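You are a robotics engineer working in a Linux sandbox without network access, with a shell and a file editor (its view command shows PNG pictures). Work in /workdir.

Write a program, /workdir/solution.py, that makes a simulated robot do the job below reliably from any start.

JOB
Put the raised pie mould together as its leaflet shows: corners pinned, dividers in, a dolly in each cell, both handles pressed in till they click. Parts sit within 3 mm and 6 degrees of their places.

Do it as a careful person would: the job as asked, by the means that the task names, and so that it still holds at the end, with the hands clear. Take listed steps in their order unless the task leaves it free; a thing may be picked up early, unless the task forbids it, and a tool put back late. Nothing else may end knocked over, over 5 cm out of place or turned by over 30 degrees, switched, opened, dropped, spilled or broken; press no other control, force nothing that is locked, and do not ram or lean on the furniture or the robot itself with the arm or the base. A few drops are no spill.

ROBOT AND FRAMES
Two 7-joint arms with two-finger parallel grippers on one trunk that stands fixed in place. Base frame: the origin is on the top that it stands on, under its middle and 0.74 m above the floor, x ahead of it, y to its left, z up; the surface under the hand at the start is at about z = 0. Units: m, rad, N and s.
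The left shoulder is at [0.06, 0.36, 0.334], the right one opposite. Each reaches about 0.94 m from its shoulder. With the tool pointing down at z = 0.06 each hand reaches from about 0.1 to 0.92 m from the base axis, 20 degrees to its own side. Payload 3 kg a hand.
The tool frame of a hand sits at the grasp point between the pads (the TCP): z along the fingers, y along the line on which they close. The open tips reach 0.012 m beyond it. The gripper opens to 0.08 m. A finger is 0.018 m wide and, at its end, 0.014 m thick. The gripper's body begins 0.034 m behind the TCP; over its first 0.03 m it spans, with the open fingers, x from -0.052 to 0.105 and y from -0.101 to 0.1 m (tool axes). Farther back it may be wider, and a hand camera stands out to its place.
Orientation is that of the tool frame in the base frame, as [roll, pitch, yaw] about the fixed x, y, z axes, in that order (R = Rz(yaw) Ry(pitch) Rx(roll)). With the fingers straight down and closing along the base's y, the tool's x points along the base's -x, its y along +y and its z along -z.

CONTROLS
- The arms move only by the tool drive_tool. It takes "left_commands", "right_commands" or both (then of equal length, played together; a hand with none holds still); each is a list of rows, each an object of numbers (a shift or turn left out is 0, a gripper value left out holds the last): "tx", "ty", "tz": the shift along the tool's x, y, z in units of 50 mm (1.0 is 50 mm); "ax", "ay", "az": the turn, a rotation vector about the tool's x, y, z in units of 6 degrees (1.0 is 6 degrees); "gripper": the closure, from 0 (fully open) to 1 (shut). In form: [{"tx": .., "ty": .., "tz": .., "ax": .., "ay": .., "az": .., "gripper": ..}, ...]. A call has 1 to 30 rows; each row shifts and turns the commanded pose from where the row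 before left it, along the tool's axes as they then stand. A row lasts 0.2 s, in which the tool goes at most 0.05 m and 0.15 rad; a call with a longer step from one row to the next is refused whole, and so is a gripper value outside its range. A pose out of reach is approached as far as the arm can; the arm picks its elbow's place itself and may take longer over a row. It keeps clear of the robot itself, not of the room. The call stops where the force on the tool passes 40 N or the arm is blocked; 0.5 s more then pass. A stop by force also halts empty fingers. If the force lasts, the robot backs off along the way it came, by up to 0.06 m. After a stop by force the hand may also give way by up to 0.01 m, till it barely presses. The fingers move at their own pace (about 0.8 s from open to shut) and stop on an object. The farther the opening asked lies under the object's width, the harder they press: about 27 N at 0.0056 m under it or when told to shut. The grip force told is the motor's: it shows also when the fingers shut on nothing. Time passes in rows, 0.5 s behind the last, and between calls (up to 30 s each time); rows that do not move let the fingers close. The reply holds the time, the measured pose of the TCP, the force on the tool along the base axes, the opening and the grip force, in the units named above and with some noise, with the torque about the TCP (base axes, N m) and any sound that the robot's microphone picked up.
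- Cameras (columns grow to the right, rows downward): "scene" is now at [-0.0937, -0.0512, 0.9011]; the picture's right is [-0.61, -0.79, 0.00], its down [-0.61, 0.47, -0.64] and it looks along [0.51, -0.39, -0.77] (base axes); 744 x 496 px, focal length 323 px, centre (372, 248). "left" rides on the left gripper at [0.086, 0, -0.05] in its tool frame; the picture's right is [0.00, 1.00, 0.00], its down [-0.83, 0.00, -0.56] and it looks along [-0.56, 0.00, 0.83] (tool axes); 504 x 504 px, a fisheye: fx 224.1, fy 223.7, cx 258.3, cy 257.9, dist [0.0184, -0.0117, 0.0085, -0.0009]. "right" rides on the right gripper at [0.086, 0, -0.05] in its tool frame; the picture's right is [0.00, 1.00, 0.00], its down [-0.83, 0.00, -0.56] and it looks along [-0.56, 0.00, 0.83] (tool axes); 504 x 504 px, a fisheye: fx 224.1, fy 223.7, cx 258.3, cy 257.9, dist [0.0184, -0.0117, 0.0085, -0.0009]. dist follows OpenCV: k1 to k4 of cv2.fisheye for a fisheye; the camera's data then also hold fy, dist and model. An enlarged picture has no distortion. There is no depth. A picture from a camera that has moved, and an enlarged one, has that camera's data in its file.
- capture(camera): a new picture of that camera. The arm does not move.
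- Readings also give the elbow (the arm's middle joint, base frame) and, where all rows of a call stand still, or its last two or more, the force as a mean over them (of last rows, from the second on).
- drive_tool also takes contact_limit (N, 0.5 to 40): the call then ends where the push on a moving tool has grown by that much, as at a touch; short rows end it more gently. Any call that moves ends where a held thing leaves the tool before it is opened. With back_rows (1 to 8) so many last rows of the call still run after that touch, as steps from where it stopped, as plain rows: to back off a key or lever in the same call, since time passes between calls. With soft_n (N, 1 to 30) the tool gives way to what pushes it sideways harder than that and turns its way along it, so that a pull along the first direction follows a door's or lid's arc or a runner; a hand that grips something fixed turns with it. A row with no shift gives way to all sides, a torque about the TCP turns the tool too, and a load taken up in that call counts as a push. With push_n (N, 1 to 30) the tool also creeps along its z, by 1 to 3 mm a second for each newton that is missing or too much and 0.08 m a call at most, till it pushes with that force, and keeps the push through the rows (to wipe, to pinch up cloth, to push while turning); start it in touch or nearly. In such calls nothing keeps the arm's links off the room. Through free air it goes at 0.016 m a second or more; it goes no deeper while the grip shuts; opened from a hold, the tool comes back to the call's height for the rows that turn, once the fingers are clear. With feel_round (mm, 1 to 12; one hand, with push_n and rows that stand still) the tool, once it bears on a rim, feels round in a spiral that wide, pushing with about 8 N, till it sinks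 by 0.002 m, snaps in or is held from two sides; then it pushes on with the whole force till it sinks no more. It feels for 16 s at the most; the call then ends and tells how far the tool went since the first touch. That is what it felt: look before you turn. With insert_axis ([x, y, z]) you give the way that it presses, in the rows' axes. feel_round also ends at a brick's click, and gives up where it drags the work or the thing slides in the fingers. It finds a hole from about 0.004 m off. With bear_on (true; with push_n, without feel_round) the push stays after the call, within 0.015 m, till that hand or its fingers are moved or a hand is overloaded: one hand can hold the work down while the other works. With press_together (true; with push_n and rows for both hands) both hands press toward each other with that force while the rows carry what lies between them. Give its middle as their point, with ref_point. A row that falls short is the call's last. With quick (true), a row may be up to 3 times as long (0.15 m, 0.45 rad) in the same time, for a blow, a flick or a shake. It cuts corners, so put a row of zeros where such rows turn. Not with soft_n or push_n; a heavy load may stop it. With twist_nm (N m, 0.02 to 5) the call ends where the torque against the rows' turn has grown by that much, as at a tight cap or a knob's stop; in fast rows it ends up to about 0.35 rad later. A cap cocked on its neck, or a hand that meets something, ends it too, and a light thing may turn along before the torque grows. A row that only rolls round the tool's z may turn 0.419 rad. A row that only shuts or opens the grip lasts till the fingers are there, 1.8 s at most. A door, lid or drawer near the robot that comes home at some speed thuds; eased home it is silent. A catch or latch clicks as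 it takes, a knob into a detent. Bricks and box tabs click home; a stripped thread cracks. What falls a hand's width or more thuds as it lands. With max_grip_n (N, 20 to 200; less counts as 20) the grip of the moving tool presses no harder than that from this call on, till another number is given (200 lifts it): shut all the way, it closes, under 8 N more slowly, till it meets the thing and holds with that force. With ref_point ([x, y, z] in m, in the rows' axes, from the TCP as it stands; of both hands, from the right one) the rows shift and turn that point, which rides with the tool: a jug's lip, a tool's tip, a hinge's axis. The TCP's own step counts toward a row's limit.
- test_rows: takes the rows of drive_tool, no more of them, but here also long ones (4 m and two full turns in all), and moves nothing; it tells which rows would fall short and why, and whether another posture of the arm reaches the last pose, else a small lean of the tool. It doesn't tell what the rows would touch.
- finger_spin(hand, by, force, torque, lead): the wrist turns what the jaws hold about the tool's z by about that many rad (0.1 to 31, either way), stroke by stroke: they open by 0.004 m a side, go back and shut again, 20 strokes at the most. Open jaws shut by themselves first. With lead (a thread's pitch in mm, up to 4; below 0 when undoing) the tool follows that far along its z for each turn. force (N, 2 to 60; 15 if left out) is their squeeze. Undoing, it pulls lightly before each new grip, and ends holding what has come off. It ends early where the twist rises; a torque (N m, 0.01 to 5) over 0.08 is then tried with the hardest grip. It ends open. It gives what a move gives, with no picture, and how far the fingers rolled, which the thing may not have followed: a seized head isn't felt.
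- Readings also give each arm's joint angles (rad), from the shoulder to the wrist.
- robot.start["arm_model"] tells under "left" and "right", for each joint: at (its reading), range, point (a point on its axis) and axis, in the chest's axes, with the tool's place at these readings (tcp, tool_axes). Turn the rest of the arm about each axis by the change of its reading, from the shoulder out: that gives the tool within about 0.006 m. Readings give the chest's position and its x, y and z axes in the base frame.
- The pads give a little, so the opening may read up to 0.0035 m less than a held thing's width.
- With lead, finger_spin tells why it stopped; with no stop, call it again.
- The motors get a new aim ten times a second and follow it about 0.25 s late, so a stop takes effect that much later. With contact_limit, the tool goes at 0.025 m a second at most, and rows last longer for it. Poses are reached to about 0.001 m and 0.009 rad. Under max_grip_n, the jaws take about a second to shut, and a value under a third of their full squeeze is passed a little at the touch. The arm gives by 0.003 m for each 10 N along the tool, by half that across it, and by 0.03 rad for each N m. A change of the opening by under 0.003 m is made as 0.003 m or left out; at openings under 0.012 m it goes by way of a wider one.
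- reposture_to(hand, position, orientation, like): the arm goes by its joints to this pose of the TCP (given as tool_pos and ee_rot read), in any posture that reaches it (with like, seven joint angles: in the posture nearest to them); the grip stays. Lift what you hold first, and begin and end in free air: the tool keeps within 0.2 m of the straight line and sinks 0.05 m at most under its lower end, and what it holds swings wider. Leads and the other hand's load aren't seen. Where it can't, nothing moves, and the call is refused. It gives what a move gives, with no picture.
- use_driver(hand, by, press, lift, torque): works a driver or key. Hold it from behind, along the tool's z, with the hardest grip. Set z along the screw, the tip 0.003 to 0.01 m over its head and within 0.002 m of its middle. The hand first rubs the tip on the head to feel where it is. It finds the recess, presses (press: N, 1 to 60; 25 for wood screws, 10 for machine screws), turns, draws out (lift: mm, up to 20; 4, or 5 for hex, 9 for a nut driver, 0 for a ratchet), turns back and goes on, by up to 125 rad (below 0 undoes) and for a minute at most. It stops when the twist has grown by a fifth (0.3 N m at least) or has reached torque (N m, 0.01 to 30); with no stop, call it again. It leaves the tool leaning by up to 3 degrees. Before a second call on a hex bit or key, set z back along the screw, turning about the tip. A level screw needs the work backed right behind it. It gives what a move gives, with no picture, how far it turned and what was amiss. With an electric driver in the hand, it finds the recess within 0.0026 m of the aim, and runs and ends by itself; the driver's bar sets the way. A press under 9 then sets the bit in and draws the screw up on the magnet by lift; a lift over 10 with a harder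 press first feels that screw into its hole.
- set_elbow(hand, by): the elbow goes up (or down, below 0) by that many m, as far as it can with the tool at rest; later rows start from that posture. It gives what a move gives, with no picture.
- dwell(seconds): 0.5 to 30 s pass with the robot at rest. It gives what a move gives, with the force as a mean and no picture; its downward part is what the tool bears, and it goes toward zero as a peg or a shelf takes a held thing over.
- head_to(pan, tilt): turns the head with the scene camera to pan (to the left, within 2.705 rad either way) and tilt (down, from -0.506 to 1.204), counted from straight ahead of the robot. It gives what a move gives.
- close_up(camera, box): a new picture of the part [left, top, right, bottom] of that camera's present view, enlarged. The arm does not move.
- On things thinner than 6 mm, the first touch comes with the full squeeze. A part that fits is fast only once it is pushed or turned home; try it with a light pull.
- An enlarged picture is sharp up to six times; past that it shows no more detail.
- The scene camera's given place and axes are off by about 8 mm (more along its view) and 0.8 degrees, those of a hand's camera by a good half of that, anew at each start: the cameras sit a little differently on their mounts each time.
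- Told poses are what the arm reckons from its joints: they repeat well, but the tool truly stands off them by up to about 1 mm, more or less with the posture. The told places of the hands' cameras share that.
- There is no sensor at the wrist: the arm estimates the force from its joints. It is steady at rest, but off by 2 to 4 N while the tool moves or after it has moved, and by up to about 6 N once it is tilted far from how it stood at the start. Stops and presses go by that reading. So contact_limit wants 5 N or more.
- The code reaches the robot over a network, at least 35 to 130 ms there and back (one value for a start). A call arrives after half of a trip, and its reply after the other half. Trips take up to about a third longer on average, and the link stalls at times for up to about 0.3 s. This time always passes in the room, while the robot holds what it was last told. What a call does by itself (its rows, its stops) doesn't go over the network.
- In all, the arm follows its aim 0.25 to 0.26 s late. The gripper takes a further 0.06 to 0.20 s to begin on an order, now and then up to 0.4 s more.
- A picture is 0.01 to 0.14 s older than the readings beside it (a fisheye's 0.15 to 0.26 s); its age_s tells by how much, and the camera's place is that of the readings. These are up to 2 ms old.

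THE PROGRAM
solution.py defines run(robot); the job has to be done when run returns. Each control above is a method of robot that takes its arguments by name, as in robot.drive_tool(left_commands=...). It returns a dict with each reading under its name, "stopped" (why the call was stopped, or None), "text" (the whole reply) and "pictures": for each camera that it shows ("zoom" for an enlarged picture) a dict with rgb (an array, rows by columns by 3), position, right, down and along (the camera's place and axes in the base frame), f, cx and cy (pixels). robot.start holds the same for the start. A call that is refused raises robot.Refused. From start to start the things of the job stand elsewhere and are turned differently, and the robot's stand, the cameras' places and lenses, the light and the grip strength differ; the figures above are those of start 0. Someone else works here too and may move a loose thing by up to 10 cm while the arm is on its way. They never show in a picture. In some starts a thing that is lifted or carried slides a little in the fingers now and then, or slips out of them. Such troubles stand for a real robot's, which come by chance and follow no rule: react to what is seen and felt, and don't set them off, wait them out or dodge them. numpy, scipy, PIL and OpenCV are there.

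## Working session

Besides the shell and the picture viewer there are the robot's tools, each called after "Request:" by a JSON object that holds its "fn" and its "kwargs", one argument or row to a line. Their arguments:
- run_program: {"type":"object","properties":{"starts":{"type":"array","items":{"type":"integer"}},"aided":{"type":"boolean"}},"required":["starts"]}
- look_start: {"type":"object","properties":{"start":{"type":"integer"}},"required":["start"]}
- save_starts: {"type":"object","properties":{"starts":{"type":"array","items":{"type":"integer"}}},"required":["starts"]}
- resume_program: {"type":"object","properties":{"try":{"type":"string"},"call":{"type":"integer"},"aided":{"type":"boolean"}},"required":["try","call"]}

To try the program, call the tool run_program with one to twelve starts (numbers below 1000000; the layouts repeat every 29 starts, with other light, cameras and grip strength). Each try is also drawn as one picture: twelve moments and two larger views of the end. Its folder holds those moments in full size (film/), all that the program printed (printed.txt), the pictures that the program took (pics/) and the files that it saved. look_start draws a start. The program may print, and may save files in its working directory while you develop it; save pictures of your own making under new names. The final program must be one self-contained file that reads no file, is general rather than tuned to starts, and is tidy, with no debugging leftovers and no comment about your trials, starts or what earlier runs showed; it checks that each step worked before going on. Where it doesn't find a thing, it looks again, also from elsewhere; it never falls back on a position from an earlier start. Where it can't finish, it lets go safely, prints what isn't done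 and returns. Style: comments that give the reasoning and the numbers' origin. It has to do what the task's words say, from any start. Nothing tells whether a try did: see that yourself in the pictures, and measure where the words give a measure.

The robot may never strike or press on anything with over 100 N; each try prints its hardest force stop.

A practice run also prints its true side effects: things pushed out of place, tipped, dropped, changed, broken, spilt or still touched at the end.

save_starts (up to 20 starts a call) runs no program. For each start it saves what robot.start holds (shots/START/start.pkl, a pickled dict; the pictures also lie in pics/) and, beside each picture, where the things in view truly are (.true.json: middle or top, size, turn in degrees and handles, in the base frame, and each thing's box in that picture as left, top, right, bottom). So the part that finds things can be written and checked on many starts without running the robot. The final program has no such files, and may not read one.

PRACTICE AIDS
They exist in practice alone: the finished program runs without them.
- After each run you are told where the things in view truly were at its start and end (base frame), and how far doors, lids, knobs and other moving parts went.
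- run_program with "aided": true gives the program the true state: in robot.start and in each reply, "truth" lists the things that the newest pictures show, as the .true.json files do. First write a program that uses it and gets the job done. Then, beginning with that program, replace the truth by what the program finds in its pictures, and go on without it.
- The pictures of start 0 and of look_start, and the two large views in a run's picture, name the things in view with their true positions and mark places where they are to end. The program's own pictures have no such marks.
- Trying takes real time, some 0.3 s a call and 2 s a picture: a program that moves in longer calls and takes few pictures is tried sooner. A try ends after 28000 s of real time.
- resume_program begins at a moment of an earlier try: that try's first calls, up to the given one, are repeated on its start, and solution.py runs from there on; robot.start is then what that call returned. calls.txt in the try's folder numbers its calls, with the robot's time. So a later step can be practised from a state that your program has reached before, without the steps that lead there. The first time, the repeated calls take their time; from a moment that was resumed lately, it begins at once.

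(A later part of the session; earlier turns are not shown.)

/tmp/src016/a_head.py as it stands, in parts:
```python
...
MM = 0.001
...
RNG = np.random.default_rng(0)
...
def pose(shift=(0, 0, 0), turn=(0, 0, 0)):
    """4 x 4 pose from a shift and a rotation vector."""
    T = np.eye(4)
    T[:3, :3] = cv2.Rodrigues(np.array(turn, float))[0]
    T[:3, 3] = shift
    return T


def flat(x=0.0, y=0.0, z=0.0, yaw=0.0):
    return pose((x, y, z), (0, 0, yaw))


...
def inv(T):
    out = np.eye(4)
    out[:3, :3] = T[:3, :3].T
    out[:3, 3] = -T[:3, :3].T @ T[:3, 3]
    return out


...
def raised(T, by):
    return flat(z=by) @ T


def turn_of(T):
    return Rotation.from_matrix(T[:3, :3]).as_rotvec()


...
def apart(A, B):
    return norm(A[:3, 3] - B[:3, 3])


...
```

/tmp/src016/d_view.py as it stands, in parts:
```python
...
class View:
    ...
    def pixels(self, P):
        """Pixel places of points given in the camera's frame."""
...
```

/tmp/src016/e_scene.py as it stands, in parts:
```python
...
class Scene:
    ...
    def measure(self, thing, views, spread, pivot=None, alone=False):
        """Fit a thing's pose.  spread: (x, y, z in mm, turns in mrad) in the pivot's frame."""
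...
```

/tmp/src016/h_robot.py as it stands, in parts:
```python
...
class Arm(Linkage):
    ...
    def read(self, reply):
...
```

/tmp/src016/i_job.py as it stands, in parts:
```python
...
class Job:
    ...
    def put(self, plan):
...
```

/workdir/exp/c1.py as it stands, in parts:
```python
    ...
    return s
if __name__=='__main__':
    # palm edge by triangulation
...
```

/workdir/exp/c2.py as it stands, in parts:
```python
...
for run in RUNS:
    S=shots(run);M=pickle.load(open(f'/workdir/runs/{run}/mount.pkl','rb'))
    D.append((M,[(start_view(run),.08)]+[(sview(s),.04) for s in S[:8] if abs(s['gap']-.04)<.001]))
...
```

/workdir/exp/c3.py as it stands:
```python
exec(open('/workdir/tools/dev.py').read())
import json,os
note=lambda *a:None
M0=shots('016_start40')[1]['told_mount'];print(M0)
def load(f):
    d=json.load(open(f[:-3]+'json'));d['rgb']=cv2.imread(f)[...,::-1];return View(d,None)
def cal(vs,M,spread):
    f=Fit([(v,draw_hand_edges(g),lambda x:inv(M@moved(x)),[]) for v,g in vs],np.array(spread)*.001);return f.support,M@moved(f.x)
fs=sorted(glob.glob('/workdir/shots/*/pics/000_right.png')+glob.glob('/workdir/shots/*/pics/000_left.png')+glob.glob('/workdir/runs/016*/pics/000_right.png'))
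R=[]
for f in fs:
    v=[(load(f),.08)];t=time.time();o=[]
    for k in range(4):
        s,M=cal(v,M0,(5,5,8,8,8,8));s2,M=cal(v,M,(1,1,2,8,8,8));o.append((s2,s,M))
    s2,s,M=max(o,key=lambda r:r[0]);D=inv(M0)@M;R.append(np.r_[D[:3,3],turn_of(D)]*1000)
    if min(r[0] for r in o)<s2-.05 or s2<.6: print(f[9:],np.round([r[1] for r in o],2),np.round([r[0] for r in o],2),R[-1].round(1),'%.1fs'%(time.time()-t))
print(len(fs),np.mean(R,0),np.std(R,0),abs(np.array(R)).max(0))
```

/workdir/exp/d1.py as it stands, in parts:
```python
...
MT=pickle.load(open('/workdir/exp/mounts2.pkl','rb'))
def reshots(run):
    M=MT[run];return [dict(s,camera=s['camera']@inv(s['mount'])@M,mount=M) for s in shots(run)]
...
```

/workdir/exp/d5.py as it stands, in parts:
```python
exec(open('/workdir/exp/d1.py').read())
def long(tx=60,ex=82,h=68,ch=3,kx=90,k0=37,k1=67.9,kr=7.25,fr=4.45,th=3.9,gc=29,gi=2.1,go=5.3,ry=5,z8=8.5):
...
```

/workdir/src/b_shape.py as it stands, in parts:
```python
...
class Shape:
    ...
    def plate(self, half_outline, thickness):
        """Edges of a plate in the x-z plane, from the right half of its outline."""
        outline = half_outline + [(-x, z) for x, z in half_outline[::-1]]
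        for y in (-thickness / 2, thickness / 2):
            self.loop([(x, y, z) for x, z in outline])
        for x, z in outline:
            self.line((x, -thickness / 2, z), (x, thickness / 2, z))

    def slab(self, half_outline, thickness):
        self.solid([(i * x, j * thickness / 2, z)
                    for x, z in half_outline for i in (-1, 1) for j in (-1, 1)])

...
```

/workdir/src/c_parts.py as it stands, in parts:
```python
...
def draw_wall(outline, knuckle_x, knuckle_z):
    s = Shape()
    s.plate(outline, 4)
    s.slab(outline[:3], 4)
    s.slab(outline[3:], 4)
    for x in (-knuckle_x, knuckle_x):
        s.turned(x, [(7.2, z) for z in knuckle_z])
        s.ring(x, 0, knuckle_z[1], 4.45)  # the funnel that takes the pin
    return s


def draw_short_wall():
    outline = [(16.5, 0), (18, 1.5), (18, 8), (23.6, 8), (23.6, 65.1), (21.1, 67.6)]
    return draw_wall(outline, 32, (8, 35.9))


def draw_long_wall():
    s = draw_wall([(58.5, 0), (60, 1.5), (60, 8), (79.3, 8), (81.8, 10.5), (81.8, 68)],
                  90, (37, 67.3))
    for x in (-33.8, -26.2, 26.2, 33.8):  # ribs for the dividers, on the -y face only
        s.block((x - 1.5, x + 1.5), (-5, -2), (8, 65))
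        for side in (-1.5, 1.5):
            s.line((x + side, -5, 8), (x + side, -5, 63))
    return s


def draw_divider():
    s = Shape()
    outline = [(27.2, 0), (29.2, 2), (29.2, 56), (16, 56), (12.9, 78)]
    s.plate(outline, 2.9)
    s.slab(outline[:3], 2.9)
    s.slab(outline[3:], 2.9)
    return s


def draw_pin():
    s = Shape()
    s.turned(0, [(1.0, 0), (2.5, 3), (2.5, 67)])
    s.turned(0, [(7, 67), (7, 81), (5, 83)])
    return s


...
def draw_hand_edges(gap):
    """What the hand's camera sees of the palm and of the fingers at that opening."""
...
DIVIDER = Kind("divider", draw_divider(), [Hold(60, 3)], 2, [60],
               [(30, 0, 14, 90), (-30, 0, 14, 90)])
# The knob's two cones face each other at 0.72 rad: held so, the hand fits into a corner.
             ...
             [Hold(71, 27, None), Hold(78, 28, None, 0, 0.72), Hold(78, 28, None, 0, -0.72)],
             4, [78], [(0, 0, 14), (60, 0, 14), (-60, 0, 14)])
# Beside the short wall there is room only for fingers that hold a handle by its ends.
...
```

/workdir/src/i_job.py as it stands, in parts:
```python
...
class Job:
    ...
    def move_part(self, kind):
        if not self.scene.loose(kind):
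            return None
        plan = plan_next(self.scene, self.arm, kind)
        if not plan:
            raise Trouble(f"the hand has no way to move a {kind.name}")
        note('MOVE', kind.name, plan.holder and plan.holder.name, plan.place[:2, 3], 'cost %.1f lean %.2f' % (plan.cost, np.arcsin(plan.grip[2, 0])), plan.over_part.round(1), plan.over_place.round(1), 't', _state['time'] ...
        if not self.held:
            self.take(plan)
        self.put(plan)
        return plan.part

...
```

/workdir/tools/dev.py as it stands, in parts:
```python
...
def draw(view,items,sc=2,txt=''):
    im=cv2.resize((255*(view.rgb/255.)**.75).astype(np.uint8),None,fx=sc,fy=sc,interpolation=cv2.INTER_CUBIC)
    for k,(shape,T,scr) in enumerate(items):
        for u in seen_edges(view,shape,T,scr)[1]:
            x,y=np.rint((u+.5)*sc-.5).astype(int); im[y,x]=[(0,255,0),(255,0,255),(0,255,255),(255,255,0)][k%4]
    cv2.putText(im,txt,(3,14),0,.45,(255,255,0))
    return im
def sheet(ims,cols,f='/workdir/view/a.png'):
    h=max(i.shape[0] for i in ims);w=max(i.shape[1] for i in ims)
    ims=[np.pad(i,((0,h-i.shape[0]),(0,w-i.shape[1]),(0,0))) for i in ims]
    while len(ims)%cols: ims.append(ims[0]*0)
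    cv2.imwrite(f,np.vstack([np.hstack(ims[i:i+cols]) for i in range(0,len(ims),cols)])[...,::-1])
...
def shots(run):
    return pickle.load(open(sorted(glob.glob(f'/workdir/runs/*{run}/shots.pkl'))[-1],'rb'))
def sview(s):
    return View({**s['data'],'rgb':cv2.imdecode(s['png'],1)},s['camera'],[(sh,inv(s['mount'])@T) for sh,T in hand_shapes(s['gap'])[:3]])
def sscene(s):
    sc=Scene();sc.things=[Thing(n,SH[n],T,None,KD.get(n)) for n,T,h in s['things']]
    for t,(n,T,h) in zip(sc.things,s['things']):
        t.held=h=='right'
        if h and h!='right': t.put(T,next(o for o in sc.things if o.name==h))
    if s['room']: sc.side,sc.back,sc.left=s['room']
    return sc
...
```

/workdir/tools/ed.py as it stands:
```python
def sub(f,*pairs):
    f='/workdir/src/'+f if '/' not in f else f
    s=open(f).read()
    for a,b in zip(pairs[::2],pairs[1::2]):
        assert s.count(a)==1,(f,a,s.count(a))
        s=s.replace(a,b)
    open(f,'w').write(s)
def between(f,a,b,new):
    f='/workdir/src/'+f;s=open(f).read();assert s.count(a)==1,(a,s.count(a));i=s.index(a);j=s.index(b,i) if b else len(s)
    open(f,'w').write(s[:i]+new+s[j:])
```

View /workdir/view/a.png

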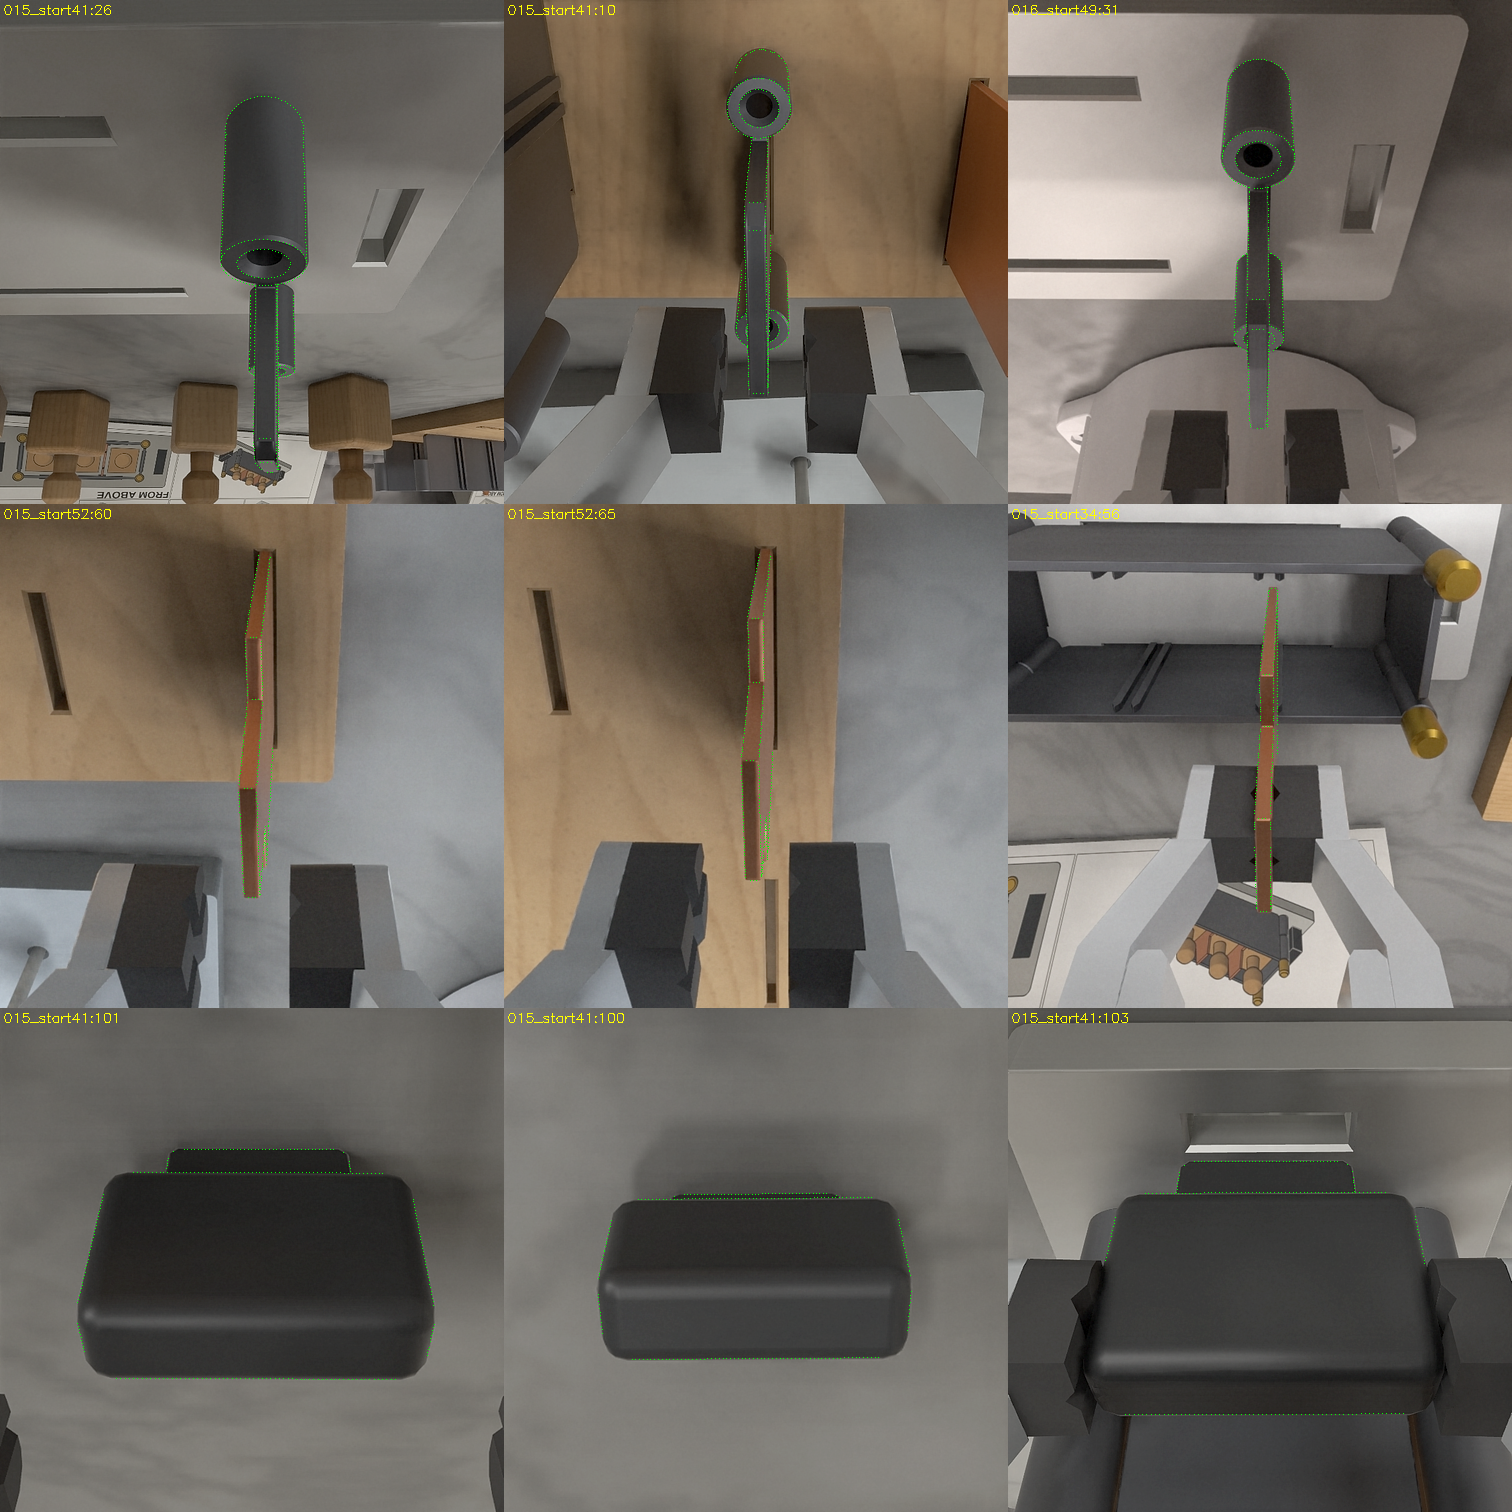

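```bash
cd /workdir && export OMP_NUM_THREADS=1 && python3 - <<'E'
exec(open('/workdir/tools/ed.py').read())
sub('c_parts.py','s.plate(outline, 4)\n    s.slab(outline[:3], 4)\n    s.slab(outline[3:], 4)','s.plate(outline, 3.9)\n    s.slab(outline[:3], 3.9)\n    s.slab(outline[3:], 3.9)',
'(7.2, z)','(7.25, z)','4.45)','4.5)',
'(23.6, 8), (23.6, 65.1), (21.1, 67.6)]','(23.65, 8), (23.65, 64.3), (19.8, 68)]','(8, 35.9))','(8.3, 36.1))',
'(79.3, 8), (81.8, 10.5), (81.8, 68)]','(79, 8), (82.2, 11.2), (82.2, 68)]','(37, 67.3))','(37, 68))',
'(-33.8, -26.2, 26.2, 33.8)','(-32.7, -25.3, 25.3, 32.7)','(x - 1.5, x + 1.5), (-5, -2), (8, 65))','(x - 1.7, x + 1.7), (-5, -2), (8, 65))','(-1.5, 1.5):','(-1.7, 1.7):',
'[(27.2, 0), (29.2, 2), (29.2, 56)','[(27.9, 0), (29.5, 1.6), (29.5, 56)',
'[(1.0, 0), (2.5, 3)','[(1.0, 0), (2.5, 2)',
'[(30, 0, 14, 90), (-30, 0, 14, 90)]','[(29, 0, 14, 90), (-29, 0, 14, 90)]','(60, 0, 14), (-60, 0, 14)','(59, 0, 14), (-59, 0, 14)')
E
cat > exp/c4.py <<'E'
# hand-only mounts for every run
exec(open('/workdir/exp/c3.py').read().split('fs=sorted')[0])
out={};old=pickle.load(open('/workdir/exp/mounts2.pkl','rb'))
for d in sorted(glob.glob('/workdir/runs/01[56]*')):
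    run=os.path.basename(d);S=shots(run);v=[(load(d+'/pics/000_right.png'),.08),(sview(S[1]),.04)]
    s,M=cal(v,M0,(5,5,8,8,8,8));s2,M=cal(v,M,(1,1,2,8,8,8));out[run]=M
    if run in old: D=inv(old[run])@M;print(run,round(s,2),round(s2,2),(np.r_[D[:3,3],turn_of(D)]*1000).round(1))
pickle.dump({**out,**old},open('/workdir/exp/mounts2.pkl','wb'))
E
python3 exp/c4.py | tail -12
cat > exp/h1.py <<'E'
exec(open('/workdir/exp/d1.py').read())
def held_views():
    out=[]
    for run in sorted(MT):
        prev=None
        for n,s in enumerate(reshots(run)):
            k=next((k for k,t in enumerate(s['things']) if t[2]=='right'),None)
            if k is not None:
                if prev!=k: G=inv(s['tool'])@s['things'][k][1];i=0
                if i<2: out.append((run,n,s,k,G,i))
                i+=1
            prev=k
    return out
if __name__=='__main__':
    R=collections.defaultdict(list)
    for run,n,s,k,G,i in held_views():
        v=sview(s);sc=sscene(s);t=sc.things[k];row=[]
        if len(R[t.name,i])>=24: continue
        for d in (0,3,6,13):
            t.put(raised(s['tool']@G,d*MM),None);f=sc.measure(t,[v],(.7,.3,.7,5,4,5),s['tool']);row+=[f.support]
            if d==0: x=f.x*1000
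        R[t.name,i].append(np.r_[row,x])
    for k,r in R.items():
        r=np.array(r);print(k,len(r),'true',np.percentile(r[:,0],[0,10,50]).round(2),'false',*[np.percentile(r[:,j],[50,100]).round(2) for j in(1,2,3)],'x',r[:,4:].mean(0).round(1),r[:,4:].std(0).round(1))
E
time python3 exp/h1.py
```

```text
015_start34 0.77 0.77 [-0.1  0.3 -0.2  4.   0.2 -0.1]
015_start41 0.82 0.82 [ 0.1  0.1 -0.1  1.4 -0.7  0.5]
015_start52 0.79 0.79 [-0.1  0.1 -0.1  1.8  0.3 -0.4]
016_start40 0.74 0.74 [ 0.1  0.2 -0.   2.3 -0.7  0.2]
016_start42 0.69 0.69 [ 0.2  0.2 -0.1  3.2 -1.   1.8]
016_start43 0.83 0.83 [-0.2  0.1 -0.   0.6  1.8 -1. ]
016_start46 0.73 0.73 [-0.1 -0.1  0.  -1.8  0.4 -0.4]
016_start49 0.77 0.76 [ 0.  -0.1 -0.  -0.7 -0.3  0.3]
016_start50 0.69 0.69 [ 0.2  0.8 -1.4 13.2 -1.5  1.8]
016_start53 0.77 0.77 [ 0.3  0.3 -0.   2.9 -2.5  2.2]
016_start55 0.76 0.75 [-0.1  0.  -0.   0.2  0.7 -0.6]
016_start81 0.79 0.79 [-0.5  0.   0.   0.1  3.5 -2.3]
('short wall', 0) 24 true [0.32 0.45 0.56] false [0.52 0.67] [0.41 0.55] [0.3  0.39] x [-0.2 -0.  -0.3  0.4  0.6 -0.3] [0.4 0.3 0.5 1.7 1.1 1.4]
('short wall', 1) 24 true [0.28 0.49 0.56] false [0.53 0.62] [0.37 0.51] [0.28 0.36] x [-0.  -0.  -0.6 -0.5  2.1  0.9] [0.5 0.3 0.6 2.  2.  1.8]
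('long wall', 0) 24 true [0.6  0.63 0.68] false [0.59 0.69] [0.3  0.55] [0.27 0.41] x [-0.2 -0.  -0.1 -0.1 -1.4  0.7] [0.7 0.3 0.5 2.2 2.  2.5]
('long wall', 1) 24 true [0.61 0.62 0.66] false [0.62 0.69] [0.28 0.6 ] [0.27 0.39] x [-0.2 -0.  -0.1  0.1 -0.9 -0. ] [0.5 0.3 0.4 2.1 1.6 1.4]
('pin', 0) 24 true [0.34 0.46 0.65] false [0.55 0.7 ] [0.32 0.53] [0.31 0.41] x [-0.2  0.1 -0.3  0.5  0.1  0.7] [0.3 0.3 0.6 4.1 2.2 1.9]
('pin', 1) 24 true [0.23 0.43 0.61] false [0.55 0.85] [0.32 0.53] [0.35 0.41] x [-0.1  0.  -0.3 -1.6  1.1  0.2] [0.5 0.3 0.6 9.7 5.4 3.1]
('divider', 0) 24 true [0.36 0.55 0.69] false [0.4  0.63] [0.33 0.55] [0.32 0.44] x [-0.2  0.  -0.2 -0.1 -0.  -0.1] [0.4 0.2 0.4 2.4 0.5 2.1]
('divider', 1) 24 true [0.36 0.58 0.66] false [0.45 0.62] [0.33 0.55] [0.34 0.51] x [-0.1 -0.  -0.2 -0.   0.3 -0.1] [0.5 0.3 0.5 2.9 1.1 2.9]
('dolly', 0) 24 true [0.39 0.53 0.62] false [0.59 0.69] [0.35 0.48] [0.29 0.38] x [-0.   0.  -0.1 -0.6  1.2  0.1] [0.5 0.2 0.7 3.4 2.7 2.7]
('dolly', 1) 24 true [0.43 0.48 0.57] false [0.53 0.61] [0.33 0.44] [0.3  0.38] x [ 0.  -0.  -0.2 -1.3  1.6 -0.5] [0.5 0.2 0.7 4.1 4.1 3.2]
('handle', 0) 20 true [0.37 0.53 0.63] false [0.4  0.75] [0.26 0.38] [0.21 0.46] x [-0.4 -0.  -0.1  1.  -0.4 -0.5] [0.5 0.1 0.7 1.8 1.1 1.4]
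('handle', 1) 19 true [0.36 0.5  0.65] false [0.48 0.85] [0.37 0.49] [0.27 0.45] x [-0.3 -0.1 -0.3  0.1 -0.5 -0.5] [0.7 0.2 0.7 3.9 1.3 2.8]
real	1m18.938s
user	1m13.834s
sys	0m4.503s
```

```bash
cd /workdir && export OMP_NUM_THREADS=1 && cat > /tmp/k.py <<'E'
exec(open('/workdir/exp/c3.py').read().split('fs=sorted')[0].replace('print(M0)',''))
ims=[]
for d in sorted(glob.glob('/workdir/runs/01[56]*/mount.pkl')):
    d=os.path.dirname(d);run=os.path.basename(d);S=shots(run);v=[(load(d+'/pics/000_right.png'),.08)]+[(sview(s),.04) for s in S[:5]]
    B=pickle.load(open(d+'/mount.pkl','rb'));o=''
    for vs in (v[:2],v[:1]+v[2:3],v):
        s,M=cal(vs,M0,(5,5,8,8,8,8));s2,M=cal(vs,M,(1,1,2,8,8,8));D=inv(B)@M;o+=' %.2f %s'%(s2,(np.r_[D[:3,3],turn_of(D)]*1000).round(1))
    print(run,o)
    if run[-2:]=='50': ims+=[draw(w,[(draw_hand_edges(g),inv(m),[])],1.6)[300:] for w,g in (v[0],v[2]) for m in (B,M)]
sheet(ims,2)
E
python3 /tmp/k.py
```

```text
015_start34  0.80 [-0.3  0.4  0.6  3.6 -1.9 -1.1] 0.77 [-0.3  0.7  0.5  7.9 -2.4 -1.1] 0.78 [-0.1  0.6  0.5  6.4 -3.2 -0. ]
015_start41  0.86 [ 0.6  0.2  0.3  2.5 -4.6  1.2] 0.82 [ 0.4  0.3  0.2  4.4 -3.6  0.9] 0.82 [ 0.6  0.1  0.2  2.2 -4.7  1.8]
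015_start52  0.82 [ 0.2  0.1  0.5 -1.2 -1.1 -0.8] 0.79 [ 0.2  0.4  0.3  3.5 -1.9 -0.5] 0.80 [ 0.4  0.3  0.4  1.8 -3.1  0.5]
016_start40  0.79 [ 0.3  0.2 -0.1  0.2 -4.6 -0.2] 0.74 [ 0.1  0.5 -0.2  4.  -3.6 -1. ] 0.76 [ 0.2  0.3 -0.2  1.9 -3.8 -0.5]
016_start42  0.69 [ 0.3  0.3 -0.2  0.8 -1.3  1.6] 0.69 [ 0.3  0.5 -0.3  3.7 -1.7  2.5] 0.69 [ 0.6  0.4 -0.2  2.9 -3.3  4. ]
016_start43  0.84 [ 0.6 -0.   0.2 -5.7 -1.5  1.6] 0.83 [ 0.1  0.3  0.  -1.9  1.8 -0.3] 0.85 [ 0.6  0.1  0.1 -4.3 -1.4  2. ]
016_start46  0.75 [ 0.7 -0.   0.1 -4.3 -2.1 -4.4] 0.73 [ 0.6  0.1  0.1 -3.3 -1.5 -4.3] 0.75 [ 0.8  0.2  0.1 -2.6 -2.9 -3.1]
016_start49  0.75 [ 0.6  0.   0.4 -2.  -3.   2.3] 0.76 [ 0.3  0.2  0.3  0.2 -1.1  1.1] 0.78 [ 0.5  0.1  0.3 -0.7 -2.6  2.3]
016_start50  0.76 [-0.1  0.9 -1.1  6.1 -1.4  2.4] 0.69 [-0.1  0.9 -1.4  7.4  0.1  3.5] 0.73 [-0.1  0.8 -1.3  6.5 -0.8  3.5]
016_start53  0.79 [ 0.6  0.2  0.6 -2.9 -6.   4.5] 0.77 [ 0.1  0.6  0.4  2.8 -3.   2.8] 0.77 [ 0.3  0.3  0.5 -1.  -3.8  3.3]
016_start55  0.73 [-0.   0.  -0.  -3.2 -2.   0.2] 0.76 [-0.3  0.3 -0.1 -0.2 -0.4 -0.9] 0.71 [-0.1  0.2 -0.1 -0.9 -1.2  0.3]
016_start81  0.82 [-0.5  0.1  0.4 -4.6  1.5 -1.8] 0.79 [-0.7  0.4  0.3 -1.6  3.2 -2.2] 0.81 [-0.5  0.2  0.3 -2.7  2.  -1.5]
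```

View /workdir/view/a.png

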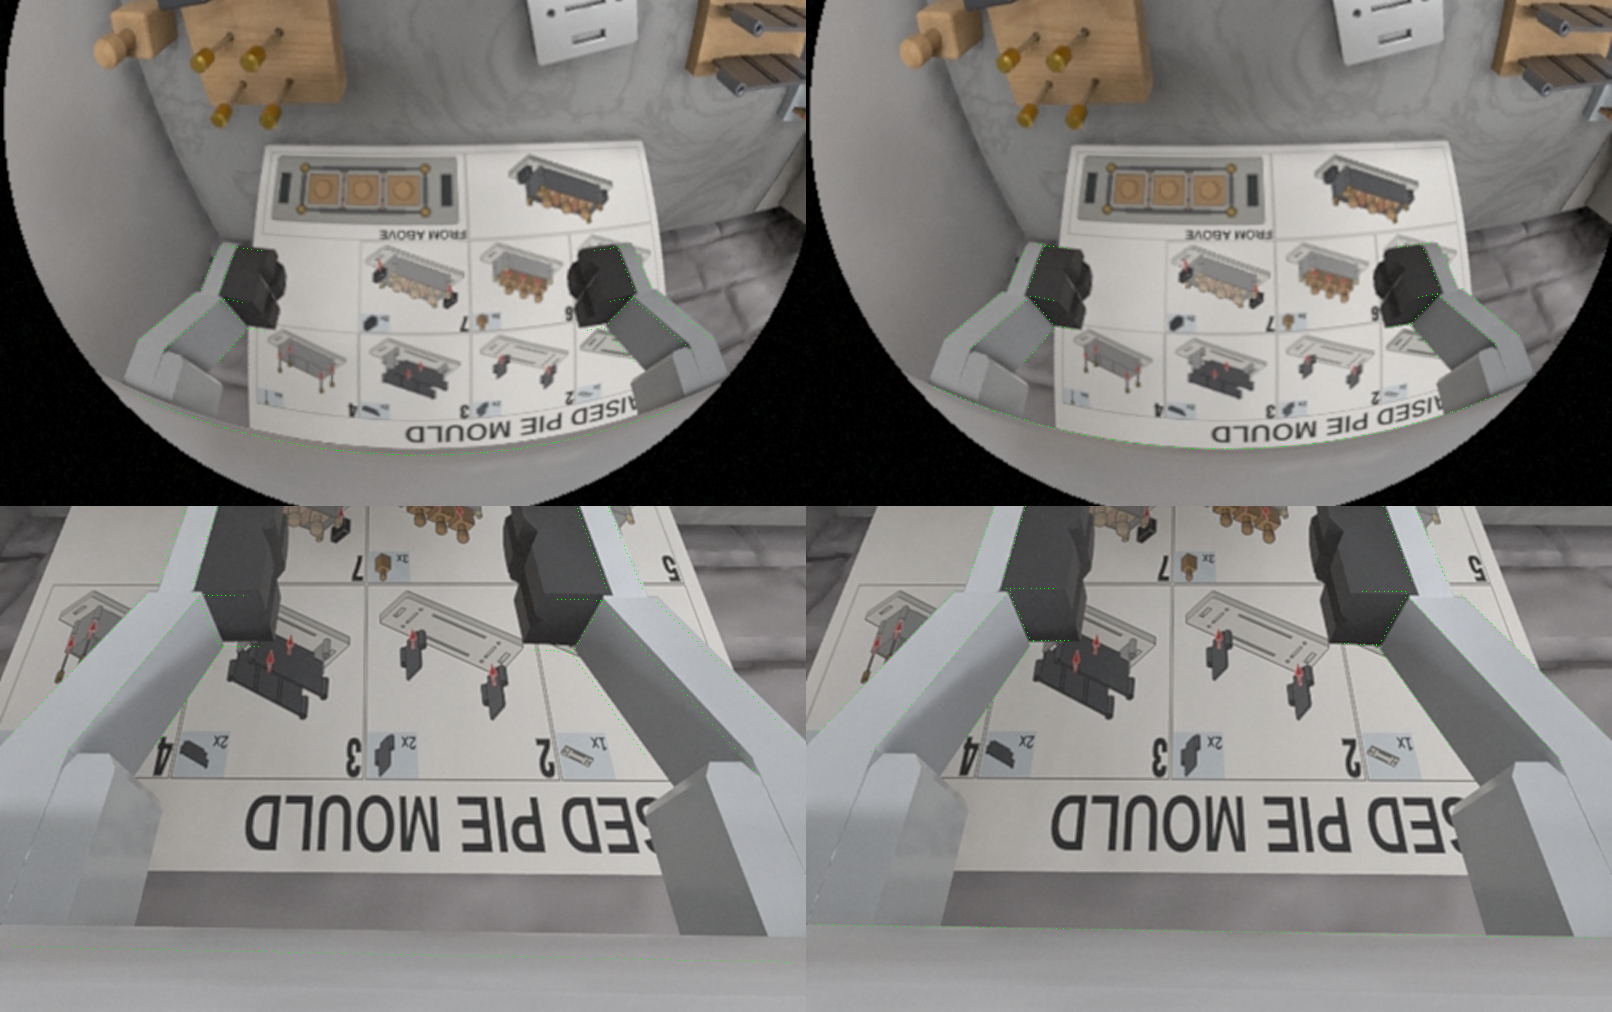

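```bash
cd /workdir && export OMP_NUM_THREADS=1 && cat > /tmp/k.py <<'E'
exec(open('/workdir/exp/d1.py').read())
for run in sorted(MT):
    S=shots(run);a,b=sview(S[0]),sview(S[1]);d=b.data
    U,V=np.meshgrid(np.arange(504.),np.arange(504.));P=np.stack([(U+.5-d['cx'])/d['f'],(V+.5-d['cy'])/d['f'],1+0*U],-1)
    uv=a.pixels(P@(inv(a.camera)@b.camera)[:3,:3].T).astype(np.float32);w=cv2.remap(a.log.mean(2),uv,None,cv2.INTER_CUBIC)
    W=np.eye(2,3,dtype=np.float32);cc,W=cv2.findTransformECC(cv2.GaussianBlur(b.log.mean(2),(0,0),1.),w,W,cv2.MOTION_AFFINE,(3,60,1e-6))
    print(run,round(cc,3),(W@[252,252,1]-252).round(2),((W[:,:2]-np.eye(2))*1000).round(1).ravel(),((inv(a.camera)@b.camera)[:3,3]*1000).round(1))
E
python3 /tmp/k.py
```

```text
015_start34 0.969 [-0.02  0.03] [2.4 0.7 1.5 3.5] [-0.1 -0.  -0. ]
015_start38 0.97 [-0.24 -0.21] [1.2 0.3 0.5 1.5] [-0.1 -0.  -0. ]
015_start41 0.965 [ 0.14 -0.68] [-0.8 -0.6  2.5  0.4] [-0.   0.  -0.1]
015_start52 0.975 [ 0.26 -0.07] [3.  2.6 1.1 3.1] [0.1 0.1 0.1]
016_start37 0.968 [-0.22  0.16] [1.9 0.9 0.5 3.2] [0. 0. 0.]
016_start40 0.924 [-0.09 -0.02] [2.4 0.5 0.5 1.4] [-0.1  0.   0. ]
016_start42 0.974 [-1.28 -0.53] [ 1.5 -2.5  0.9  0.8] [-0.1  0.   0. ]
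016_start43 0.978 [-0.12  0.75] [ 3.6 -0.5  2.4  3.7] [0.1 0.1 0.1]
016_start46 0.931 [-0.13 -0.09] [ 1.7 -0.1  1.1  0.8] [0. 0. 0.]
016_start48 0.954 [ 0.14 -0.41] [1.4 0.3 1.3 1.8] [-0.1  0.  -0. ]
016_start49 0.95 [-0.18 -0.4 ] [ 1.2 -0.1 -0.3  2.3] [-0.   0.1 -0.1]
016_start50 0.941 [0.36 1.02] [3.4 3.6 1.  6.2] [-0.2 -0.1  0.2]
016_start53 0.946 [-0.13 -0.02] [1.8 0.9 1.  2.2] [-0.  -0.1  0.1]
016_start55 0.976 [-0.06  0.12] [ 1.8  2.4 -0.3  3.1] [ 0.  -0.1 -0. ]
016_start67 0.964 [-0.23 -1.23] [-0.9  0.4 -0.6  0.5] [-0.1 -0.  -0. ]
016_start81 0.985 [-0.29  0.05] [ 1.9  0.7 -0.1  2.4] [0. 0. 0.]
```

```bash
cd /workdir && export OMP_NUM_THREADS=1 && sed -i 's/pickle.dump({\*\*out,\*\*old}/pickle.dump(out/; s/(sview(S\[1\]),.04)\]/(sview(S[1]),.04),(sview(S[0]),.04)]/' exp/c4.py && python3 exp/c4.py >/dev/null; cat > exp/h2.py <<'E'
__name__='x'
exec(open('/workdir/exp/h1.py').read())
R=[];half=int(sys.argv[1]);cnt=collections.Counter()
for run,n,s,k,G,i in [h for h in held_views() if h[5]==1][half::2]:
    v=sview(s);sc=sscene(s);t=sc.things[k];cnt[t.name]+=1
    if cnt[t.name]>14: continue
    def fit(T,sp):
        t.put(T,None);f=sc.measure(t,[v],sp,s['tool']);return f.support,f.count,f.pose
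    T=s['tool']@G;ref=fit(T,(.7,.3,.7,5,4,5))
    c=flat(*s['tool'][:3,3]);T1=c@pose(turn=s['tool'][:3,1]*RNG.normal()*.04)@inv(c)@T
    R.append((run,n,t.name,ref,[fit(raised(T1,-d*MM),(2,.3,2.5,5,50,5)) for d in (-12,-7,-2,3,8,13,18)],[fit(raised(T1,d*MM),(.7,.3,.7,5,4,5)) for d in (5,13)]))
pickle.dump(R,open(f'/tmp/h2_{half}.pkl','wb'))
E
time (python3 exp/h2.py 0 & python3 exp/h2.py 1; wait)
cat > /tmp/k.py <<'E'
exec(open('/workdir/tools/dev.py').read())
R=sorted(sum([pickle.load(open(f'/tmp/h2_{h}.pkl','rb')) for h in(0,1)],[]),key=lambda r:r[2]);st=collections.defaultdict(list)
for run,n,nm,ref,loose,tight in R:
    e=[apart(f[2],ref[2])*1000 for f in loose];good=[(f[0],x) for f,x in zip(loose,e) if x<2.5];bad=[(f[0],x,f[1]) for f,x in zip(loose,e) if x>=2.5]
    g=max(good,default=(0,9));b=max(bad,default=(0,9,0));st[nm].append((ref[0],g[0]-ref[0],b[0]-ref[0],g[0]-tight[1][0],g[1]))
    if b[0]>max(ref[0],g[0])-.02 or g[0]-tight[1][0]<.1: print(run,n,nm,'ref %.2f %d'%ref[:2],'good %.2f %.1f'%g,'bad %.2f %.1f %d'%b,'tight13 %.2f'%tight[1][0])
for k,r in st.items(): print(k,np.percentile(r,[10,50,90],axis=0).T.round(2).tolist())
E
python3 /tmp/k.py
```

```text
015_start41 63 divider ref 0.64 222 good 0.67 0.5 bad 0.74 3.1 189 tight13 0.33
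016_start40 79 divider ref 0.56 167 good 0.68 0.8 bad 0.66 5.2 117 tight13 0.28
016_start46 92 divider ref 0.36 212 good 0.54 2.3 bad 0.74 10.7 150 tight13 0.35
016_start42 59 divider ref 0.69 234 good 0.69 0.1 bad 0.68 2.7 261 tight13 0.43
016_start50 83 dolly ref 0.43 269 good 0.00 9.0 bad 0.44 2.9 262 tight13 0.27
015_start41 94 handle ref 0.55 81 good 0.61 2.5 bad 0.77 11.4 74 tight13 0.17
016_start40 29 long wall ref 0.67 317 good 0.68 0.4 bad 0.69 9.5 317 tight13 0.33
016_start43 31 long wall ref 0.61 486 good 0.61 1.5 bad 0.61 3.2 500 tight13 0.20
016_start46 30 long wall ref 0.73 330 good 0.75 0.4 bad 0.73 5.8 324 tight13 0.33
016_start50 27 long wall ref 0.66 478 good 0.68 2.0 bad 0.67 4.0 475 tight13 0.19
016_start55 41 long wall ref 0.65 387 good 0.71 1.7 bad 0.69 6.6 375 tight13 0.25
016_start81 26 long wall ref 0.62 335 good 0.64 1.9 bad 0.63 2.9 335 tight13 0.28
015_start41 38 long wall ref 0.68 419 good 0.70 1.8 bad 0.70 3.4 420 tight13 0.18
016_start43 24 long wall ref 0.69 345 good 0.69 0.1 bad 0.67 7.5 352 tight13 0.35
016_start53 24 long wall ref 0.68 285 good 0.00 9.0 bad 0.71 11.4 268 tight13 0.33
016_start55 21 long wall ref 0.64 406 good 0.64 1.0 bad 0.65 7.3 399 tight13 0.32
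016_start81 21 long wall ref 0.66 340 good 0.66 0.5 bad 0.65 3.4 340 tight13 0.37
016_start42 54 pin ref 0.46 151 good 0.00 9.0 bad 0.71 3.0 159 tight13 0.34
015_start52 42 pin ref 0.38 209 good 0.00 9.0 bad 0.75 3.3 209 tight13 0.25
015_start34 11 short wall ref 0.54 398 good 0.57 0.3 bad 0.56 2.7 410 tight13 0.21
015_start52 19 short wall ref 0.52 396 good 0.56 2.0 bad 0.56 4.3 340 tight13 0.32
016_start40 19 short wall ref 0.51 398 good 0.55 1.1 bad 0.54 2.9 364 tight13 0.30
016_start43 19 short wall ref 0.51 449 good 0.00 9.0 bad 0.55 2.6 422 tight13 0.23
016_start46 20 short wall ref 0.53 323 good 0.53 0.1 bad 0.53 12.4 297 tight13 0.45
016_start48 20 short wall ref 0.54 158 good 0.00 9.0 bad 0.53 5.4 178 tight13 0.35
016_start53 19 short wall ref 0.44 327 good 0.50 0.3 bad 0.61 12.6 289 tight13 0.34
016_start67 19 short wall ref 0.57 160 good 0.63 1.8 bad 0.61 4.1 159 tight13 0.35
015_start38 19 short wall ref 0.55 181 good 0.64 1.7 bad 0.62 2.7 180 tight13 0.32
016_start40 11 short wall ref 0.54 336 good 0.55 0.1 bad 0.57 7.1 298 tight13 0.34
016_start48 12 short wall ref 0.30 357 good 0.28 1.0 bad 0.66 16.8 205 tight13 0.28
divider [[0.48, 0.61, 0.71], [0.0, 0.09, 0.24], [-0.19, -0.01, 0.1], [0.24, 0.4, 0.49], [0.23, 0.75, 1.88]]
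dolly [[0.47, 0.56, 0.61], [-0.01, 0.01, 0.03], [-0.27, -0.18, -0.07], [0.18, 0.27, 0.39], [0.05, 0.14, 0.95]]
handle [[0.51, 0.64, 0.75], [-0.05, 0.06, 0.21], [-0.22, -0.09, 0.09], [0.3, 0.39, 0.58], [0.38, 0.94, 1.48]]
long wall [[0.63, 0.68, 0.73], [-0.0, 0.01, 0.03], [-0.1, -0.01, 0.02], [0.32, 0.41, 0.52], [0.1, 0.48, 1.85]]
pin [[0.41, 0.61, 0.77], [0.0, 0.11, 0.29], [-0.32, -0.17, 0.08], [0.25, 0.45, 0.57], [0.6, 1.23, 2.17]]
short wall [[0.47, 0.54, 0.64], [-0.05, 0.03, 0.1], [-0.19, -0.01, 0.07], [0.06, 0.31, 0.41], [0.14, 0.95, 2.27]]
real	1m15.932s
user	2m16.438s
sys	0m9.579s
```

```bash
cd /workdir && python3 -c "
import json,glob
d=json.load(open(sorted(glob.glob('shots/4/pics/*right.true.json'))[0]))
d=d if isinstance(d,list) else d.get('things',d)
for t in d[:14]: print(json.dumps(t)[:330])
"; OMP_NUM_THREADS=1 python3 - <<'E'
__name__='x'
exec(open('/workdir/exp/h1.py').read())
H=held_views()
for run,n,s,k,G,i in H:
    if (run[-2:],n-i) in (('46',91),('48',11),('53',18),('42',53),('52',41),('41',93)):
        v=sview(s);sc=sscene(s);t=sc.things[k];T=s['tool']@G;o=[]
        for rot in (10,60):
            F=[]
            for d in (0,4,8,12,16):
                t.put(raised(T,-d*MM),None);f=sc.measure(t,[v],(1.5,.3,2.5,5,rot,5),s['tool']);D=inv(s['tool'])@f.pose@inv(G);F.append((f.support,(inv(T)@f.pose)[:3,3]*1000,turn_of(D)[1]*1000))
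            o+=max(F,key=lambda r:r[0])
        print(run,n,t.name,'lean %.2f'%np.arcsin(inv(G)[2,0]),'%.2f %s %.0f | %.2f %s %.0f'%tuple(o))
E
```

```text
{"name": "mould base", "centre": [0.378, -0.201, 0.007], "size": [0.272, 0.1, 0.014], "yaw": -92.0, "tilt": 0, "foot_top_z": [0.0, 0.014], "box": [315, 148, 462, 228]}
{"name": "long mould wall", "centre": [0.261, 0.079, 0.044], "size": [0.195, 0.015, 0.068], "yaw": -80.0, "tilt": 0, "foot_top_z": [0.01, 0.078], "box": [481, 148, 509, 175]}
{"name": "short mould wall", "centre": [0.192, 0.124, 0.044], "size": [0.079, 0.015, 0.068], "yaw": -80.0, "tilt": 0, "foot_top_z": [0.01, 0.078]}
{"name": "copper divider", "centre": [0.133, 0.113, 0.048], "size": [0.059, 0.003, 0.078], "yaw": -80.0, "tilt": 0, "foot_top_z": [0.009, 0.087]}
{"name": "long mould wall", "centre": [0.32, 0.09, 0.044], "size": [0.195, 0.015, 0.068], "yaw": -80.0, "tilt": 0, "foot_top_z": [0.01, 0.078], "box": [477, 172, 514, 208]}
{"name": "short mould wall", "centre": [0.212, 0.014, 0.044], "size": [0.079, 0.015, 0.068], "yaw": -80.0, "tilt": 0, "foot_top_z": [0.01, 0.078], "box": [477, 117, 500, 142]}
{"name": "copper divider", "centre": [0.153, 0.003, 0.048], "size": [0.059, 0.003, 0.078], "yaw": -80.0, "tilt": 0, "foot_top_z": [0.009, 0.087]}
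{"name": "corner pin", "centre": [0.402, -0.405, 0.048], "size": [0.014, 0.014, 0.083], "yaw": -92.0, "tilt": 2, "foot_top_z": [0.006, 0.089], "box": [277, 201, 289, 224]}
{"name": "corner pin", "centre": [0.4, -0.449, 0.048], "size": [0.014, 0.014, 0.083], "yaw": -92.0, "tilt": 2, "foot_top_z": [0.006, 0.089], "box": [243, 200, 255, 221]}
{"name": "corner pin", "centre": [0.448, -0.406, 0.048], "size": [0.014, 0.014, 0.083], "yaw": -92.0, "tilt": 2, "foot_top_z": [0.006, 0.089], "box": [276, 229, 286, 255]}
{"name": "corner pin", "centre": [0.446, -0.449, 0.048], "size": [0.014, 0.014, 0.083], "yaw": -92.0, "tilt": 2, "foot_top_z": [0.006, 0.089], "box": [244, 227, 254, 254]}
{"name": "pie dolly", "centre": [0.105, -0.142, 0.045], "size": [0.045, 0.045, 0.089], "yaw": -143.0, "tilt": 0, "foot_top_z": [0.0, 0.089], "box": [420, 33, 478, 85]}
{"name": "pie dolly", "centre": [0.239, -0.141, 0.045], "size": [0.045, 0.045, 0.089], "yaw": 30.0, "tilt": 0, "foot_top_z": [0.0, 0.089], "box": [415, 89, 484, 156]}
{"name": "pie dolly", "centre": [0.407, -0.535, 0.045], "size": [0.045, 0.045, 0.089], "yaw": 96.0, "tilt": 0, "foot_top_z": [0.0, 0.089], "box": [171, 186, 212, 233]}
015_start41 93 handle lean 0.30 0.69 [ 0.006  0.852 -0.616] 4 | 0.72 [ 0.009  0.889 -0.932] 15
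015_start41 94 handle lean 0.30 0.66 [ -0.324   1.357 -13.217] -1 | 0.67 [ -0.306   2.039 -13.227] -23
015_start52 41 pin lean 0.20 0.60 [ 1.119  0.608 -0.717] 2 | 0.62 [ 0.013 -0.446 -0.964] 25
015_start52 42 pin lean 0.20 0.67 [ 0.037 -1.893 -0.1  ] 23 | 0.74 [-0.52  -2.407 -0.421] 37
016_start42 53 pin lean 0.80 0.52 [ 0.545 -1.072  1.208] 21 | 0.51 [ 1.364 -1.769  1.232] 34
016_start42 54 pin lean 0.80 0.49 [ 0.801 -0.575  1.532] 18 | 0.71 [ 2.422 -0.851  1.496] 35
016_start46 91 divider lean 0.80 0.73 [  0.363  -0.598 -11.757] 2 | 0.76 [  0.444  -0.117 -12.773] 1
016_start46 92 divider lean 0.80 0.74 [  0.491  -0.338 -10.7  ] 5 | 0.74 [  0.494  -0.338 -11.002] 6
016_start48 11 short wall lean 0.45 0.64 [ -0.034   0.05  -13.92 ] 1 | 0.61 [ -0.016   0.089 -12.474] -6
016_start48 12 short wall lean 0.45 0.65 [ -0.056   0.313 -15.674] 6 | 0.66 [ -0.006   0.326 -16.542] 11
016_start53 18 short wall lean -0.70 0.59 [ 1.18  -0.15  -1.296] 8 | 0.60 [ 1.005 -0.146 -1.451] 12
016_start53 19 short wall lean -0.70 0.46 [-0.091 -0.641 -1.47 ] 3 | 0.51 [ 0.441 -0.642 -1.344] 10
```

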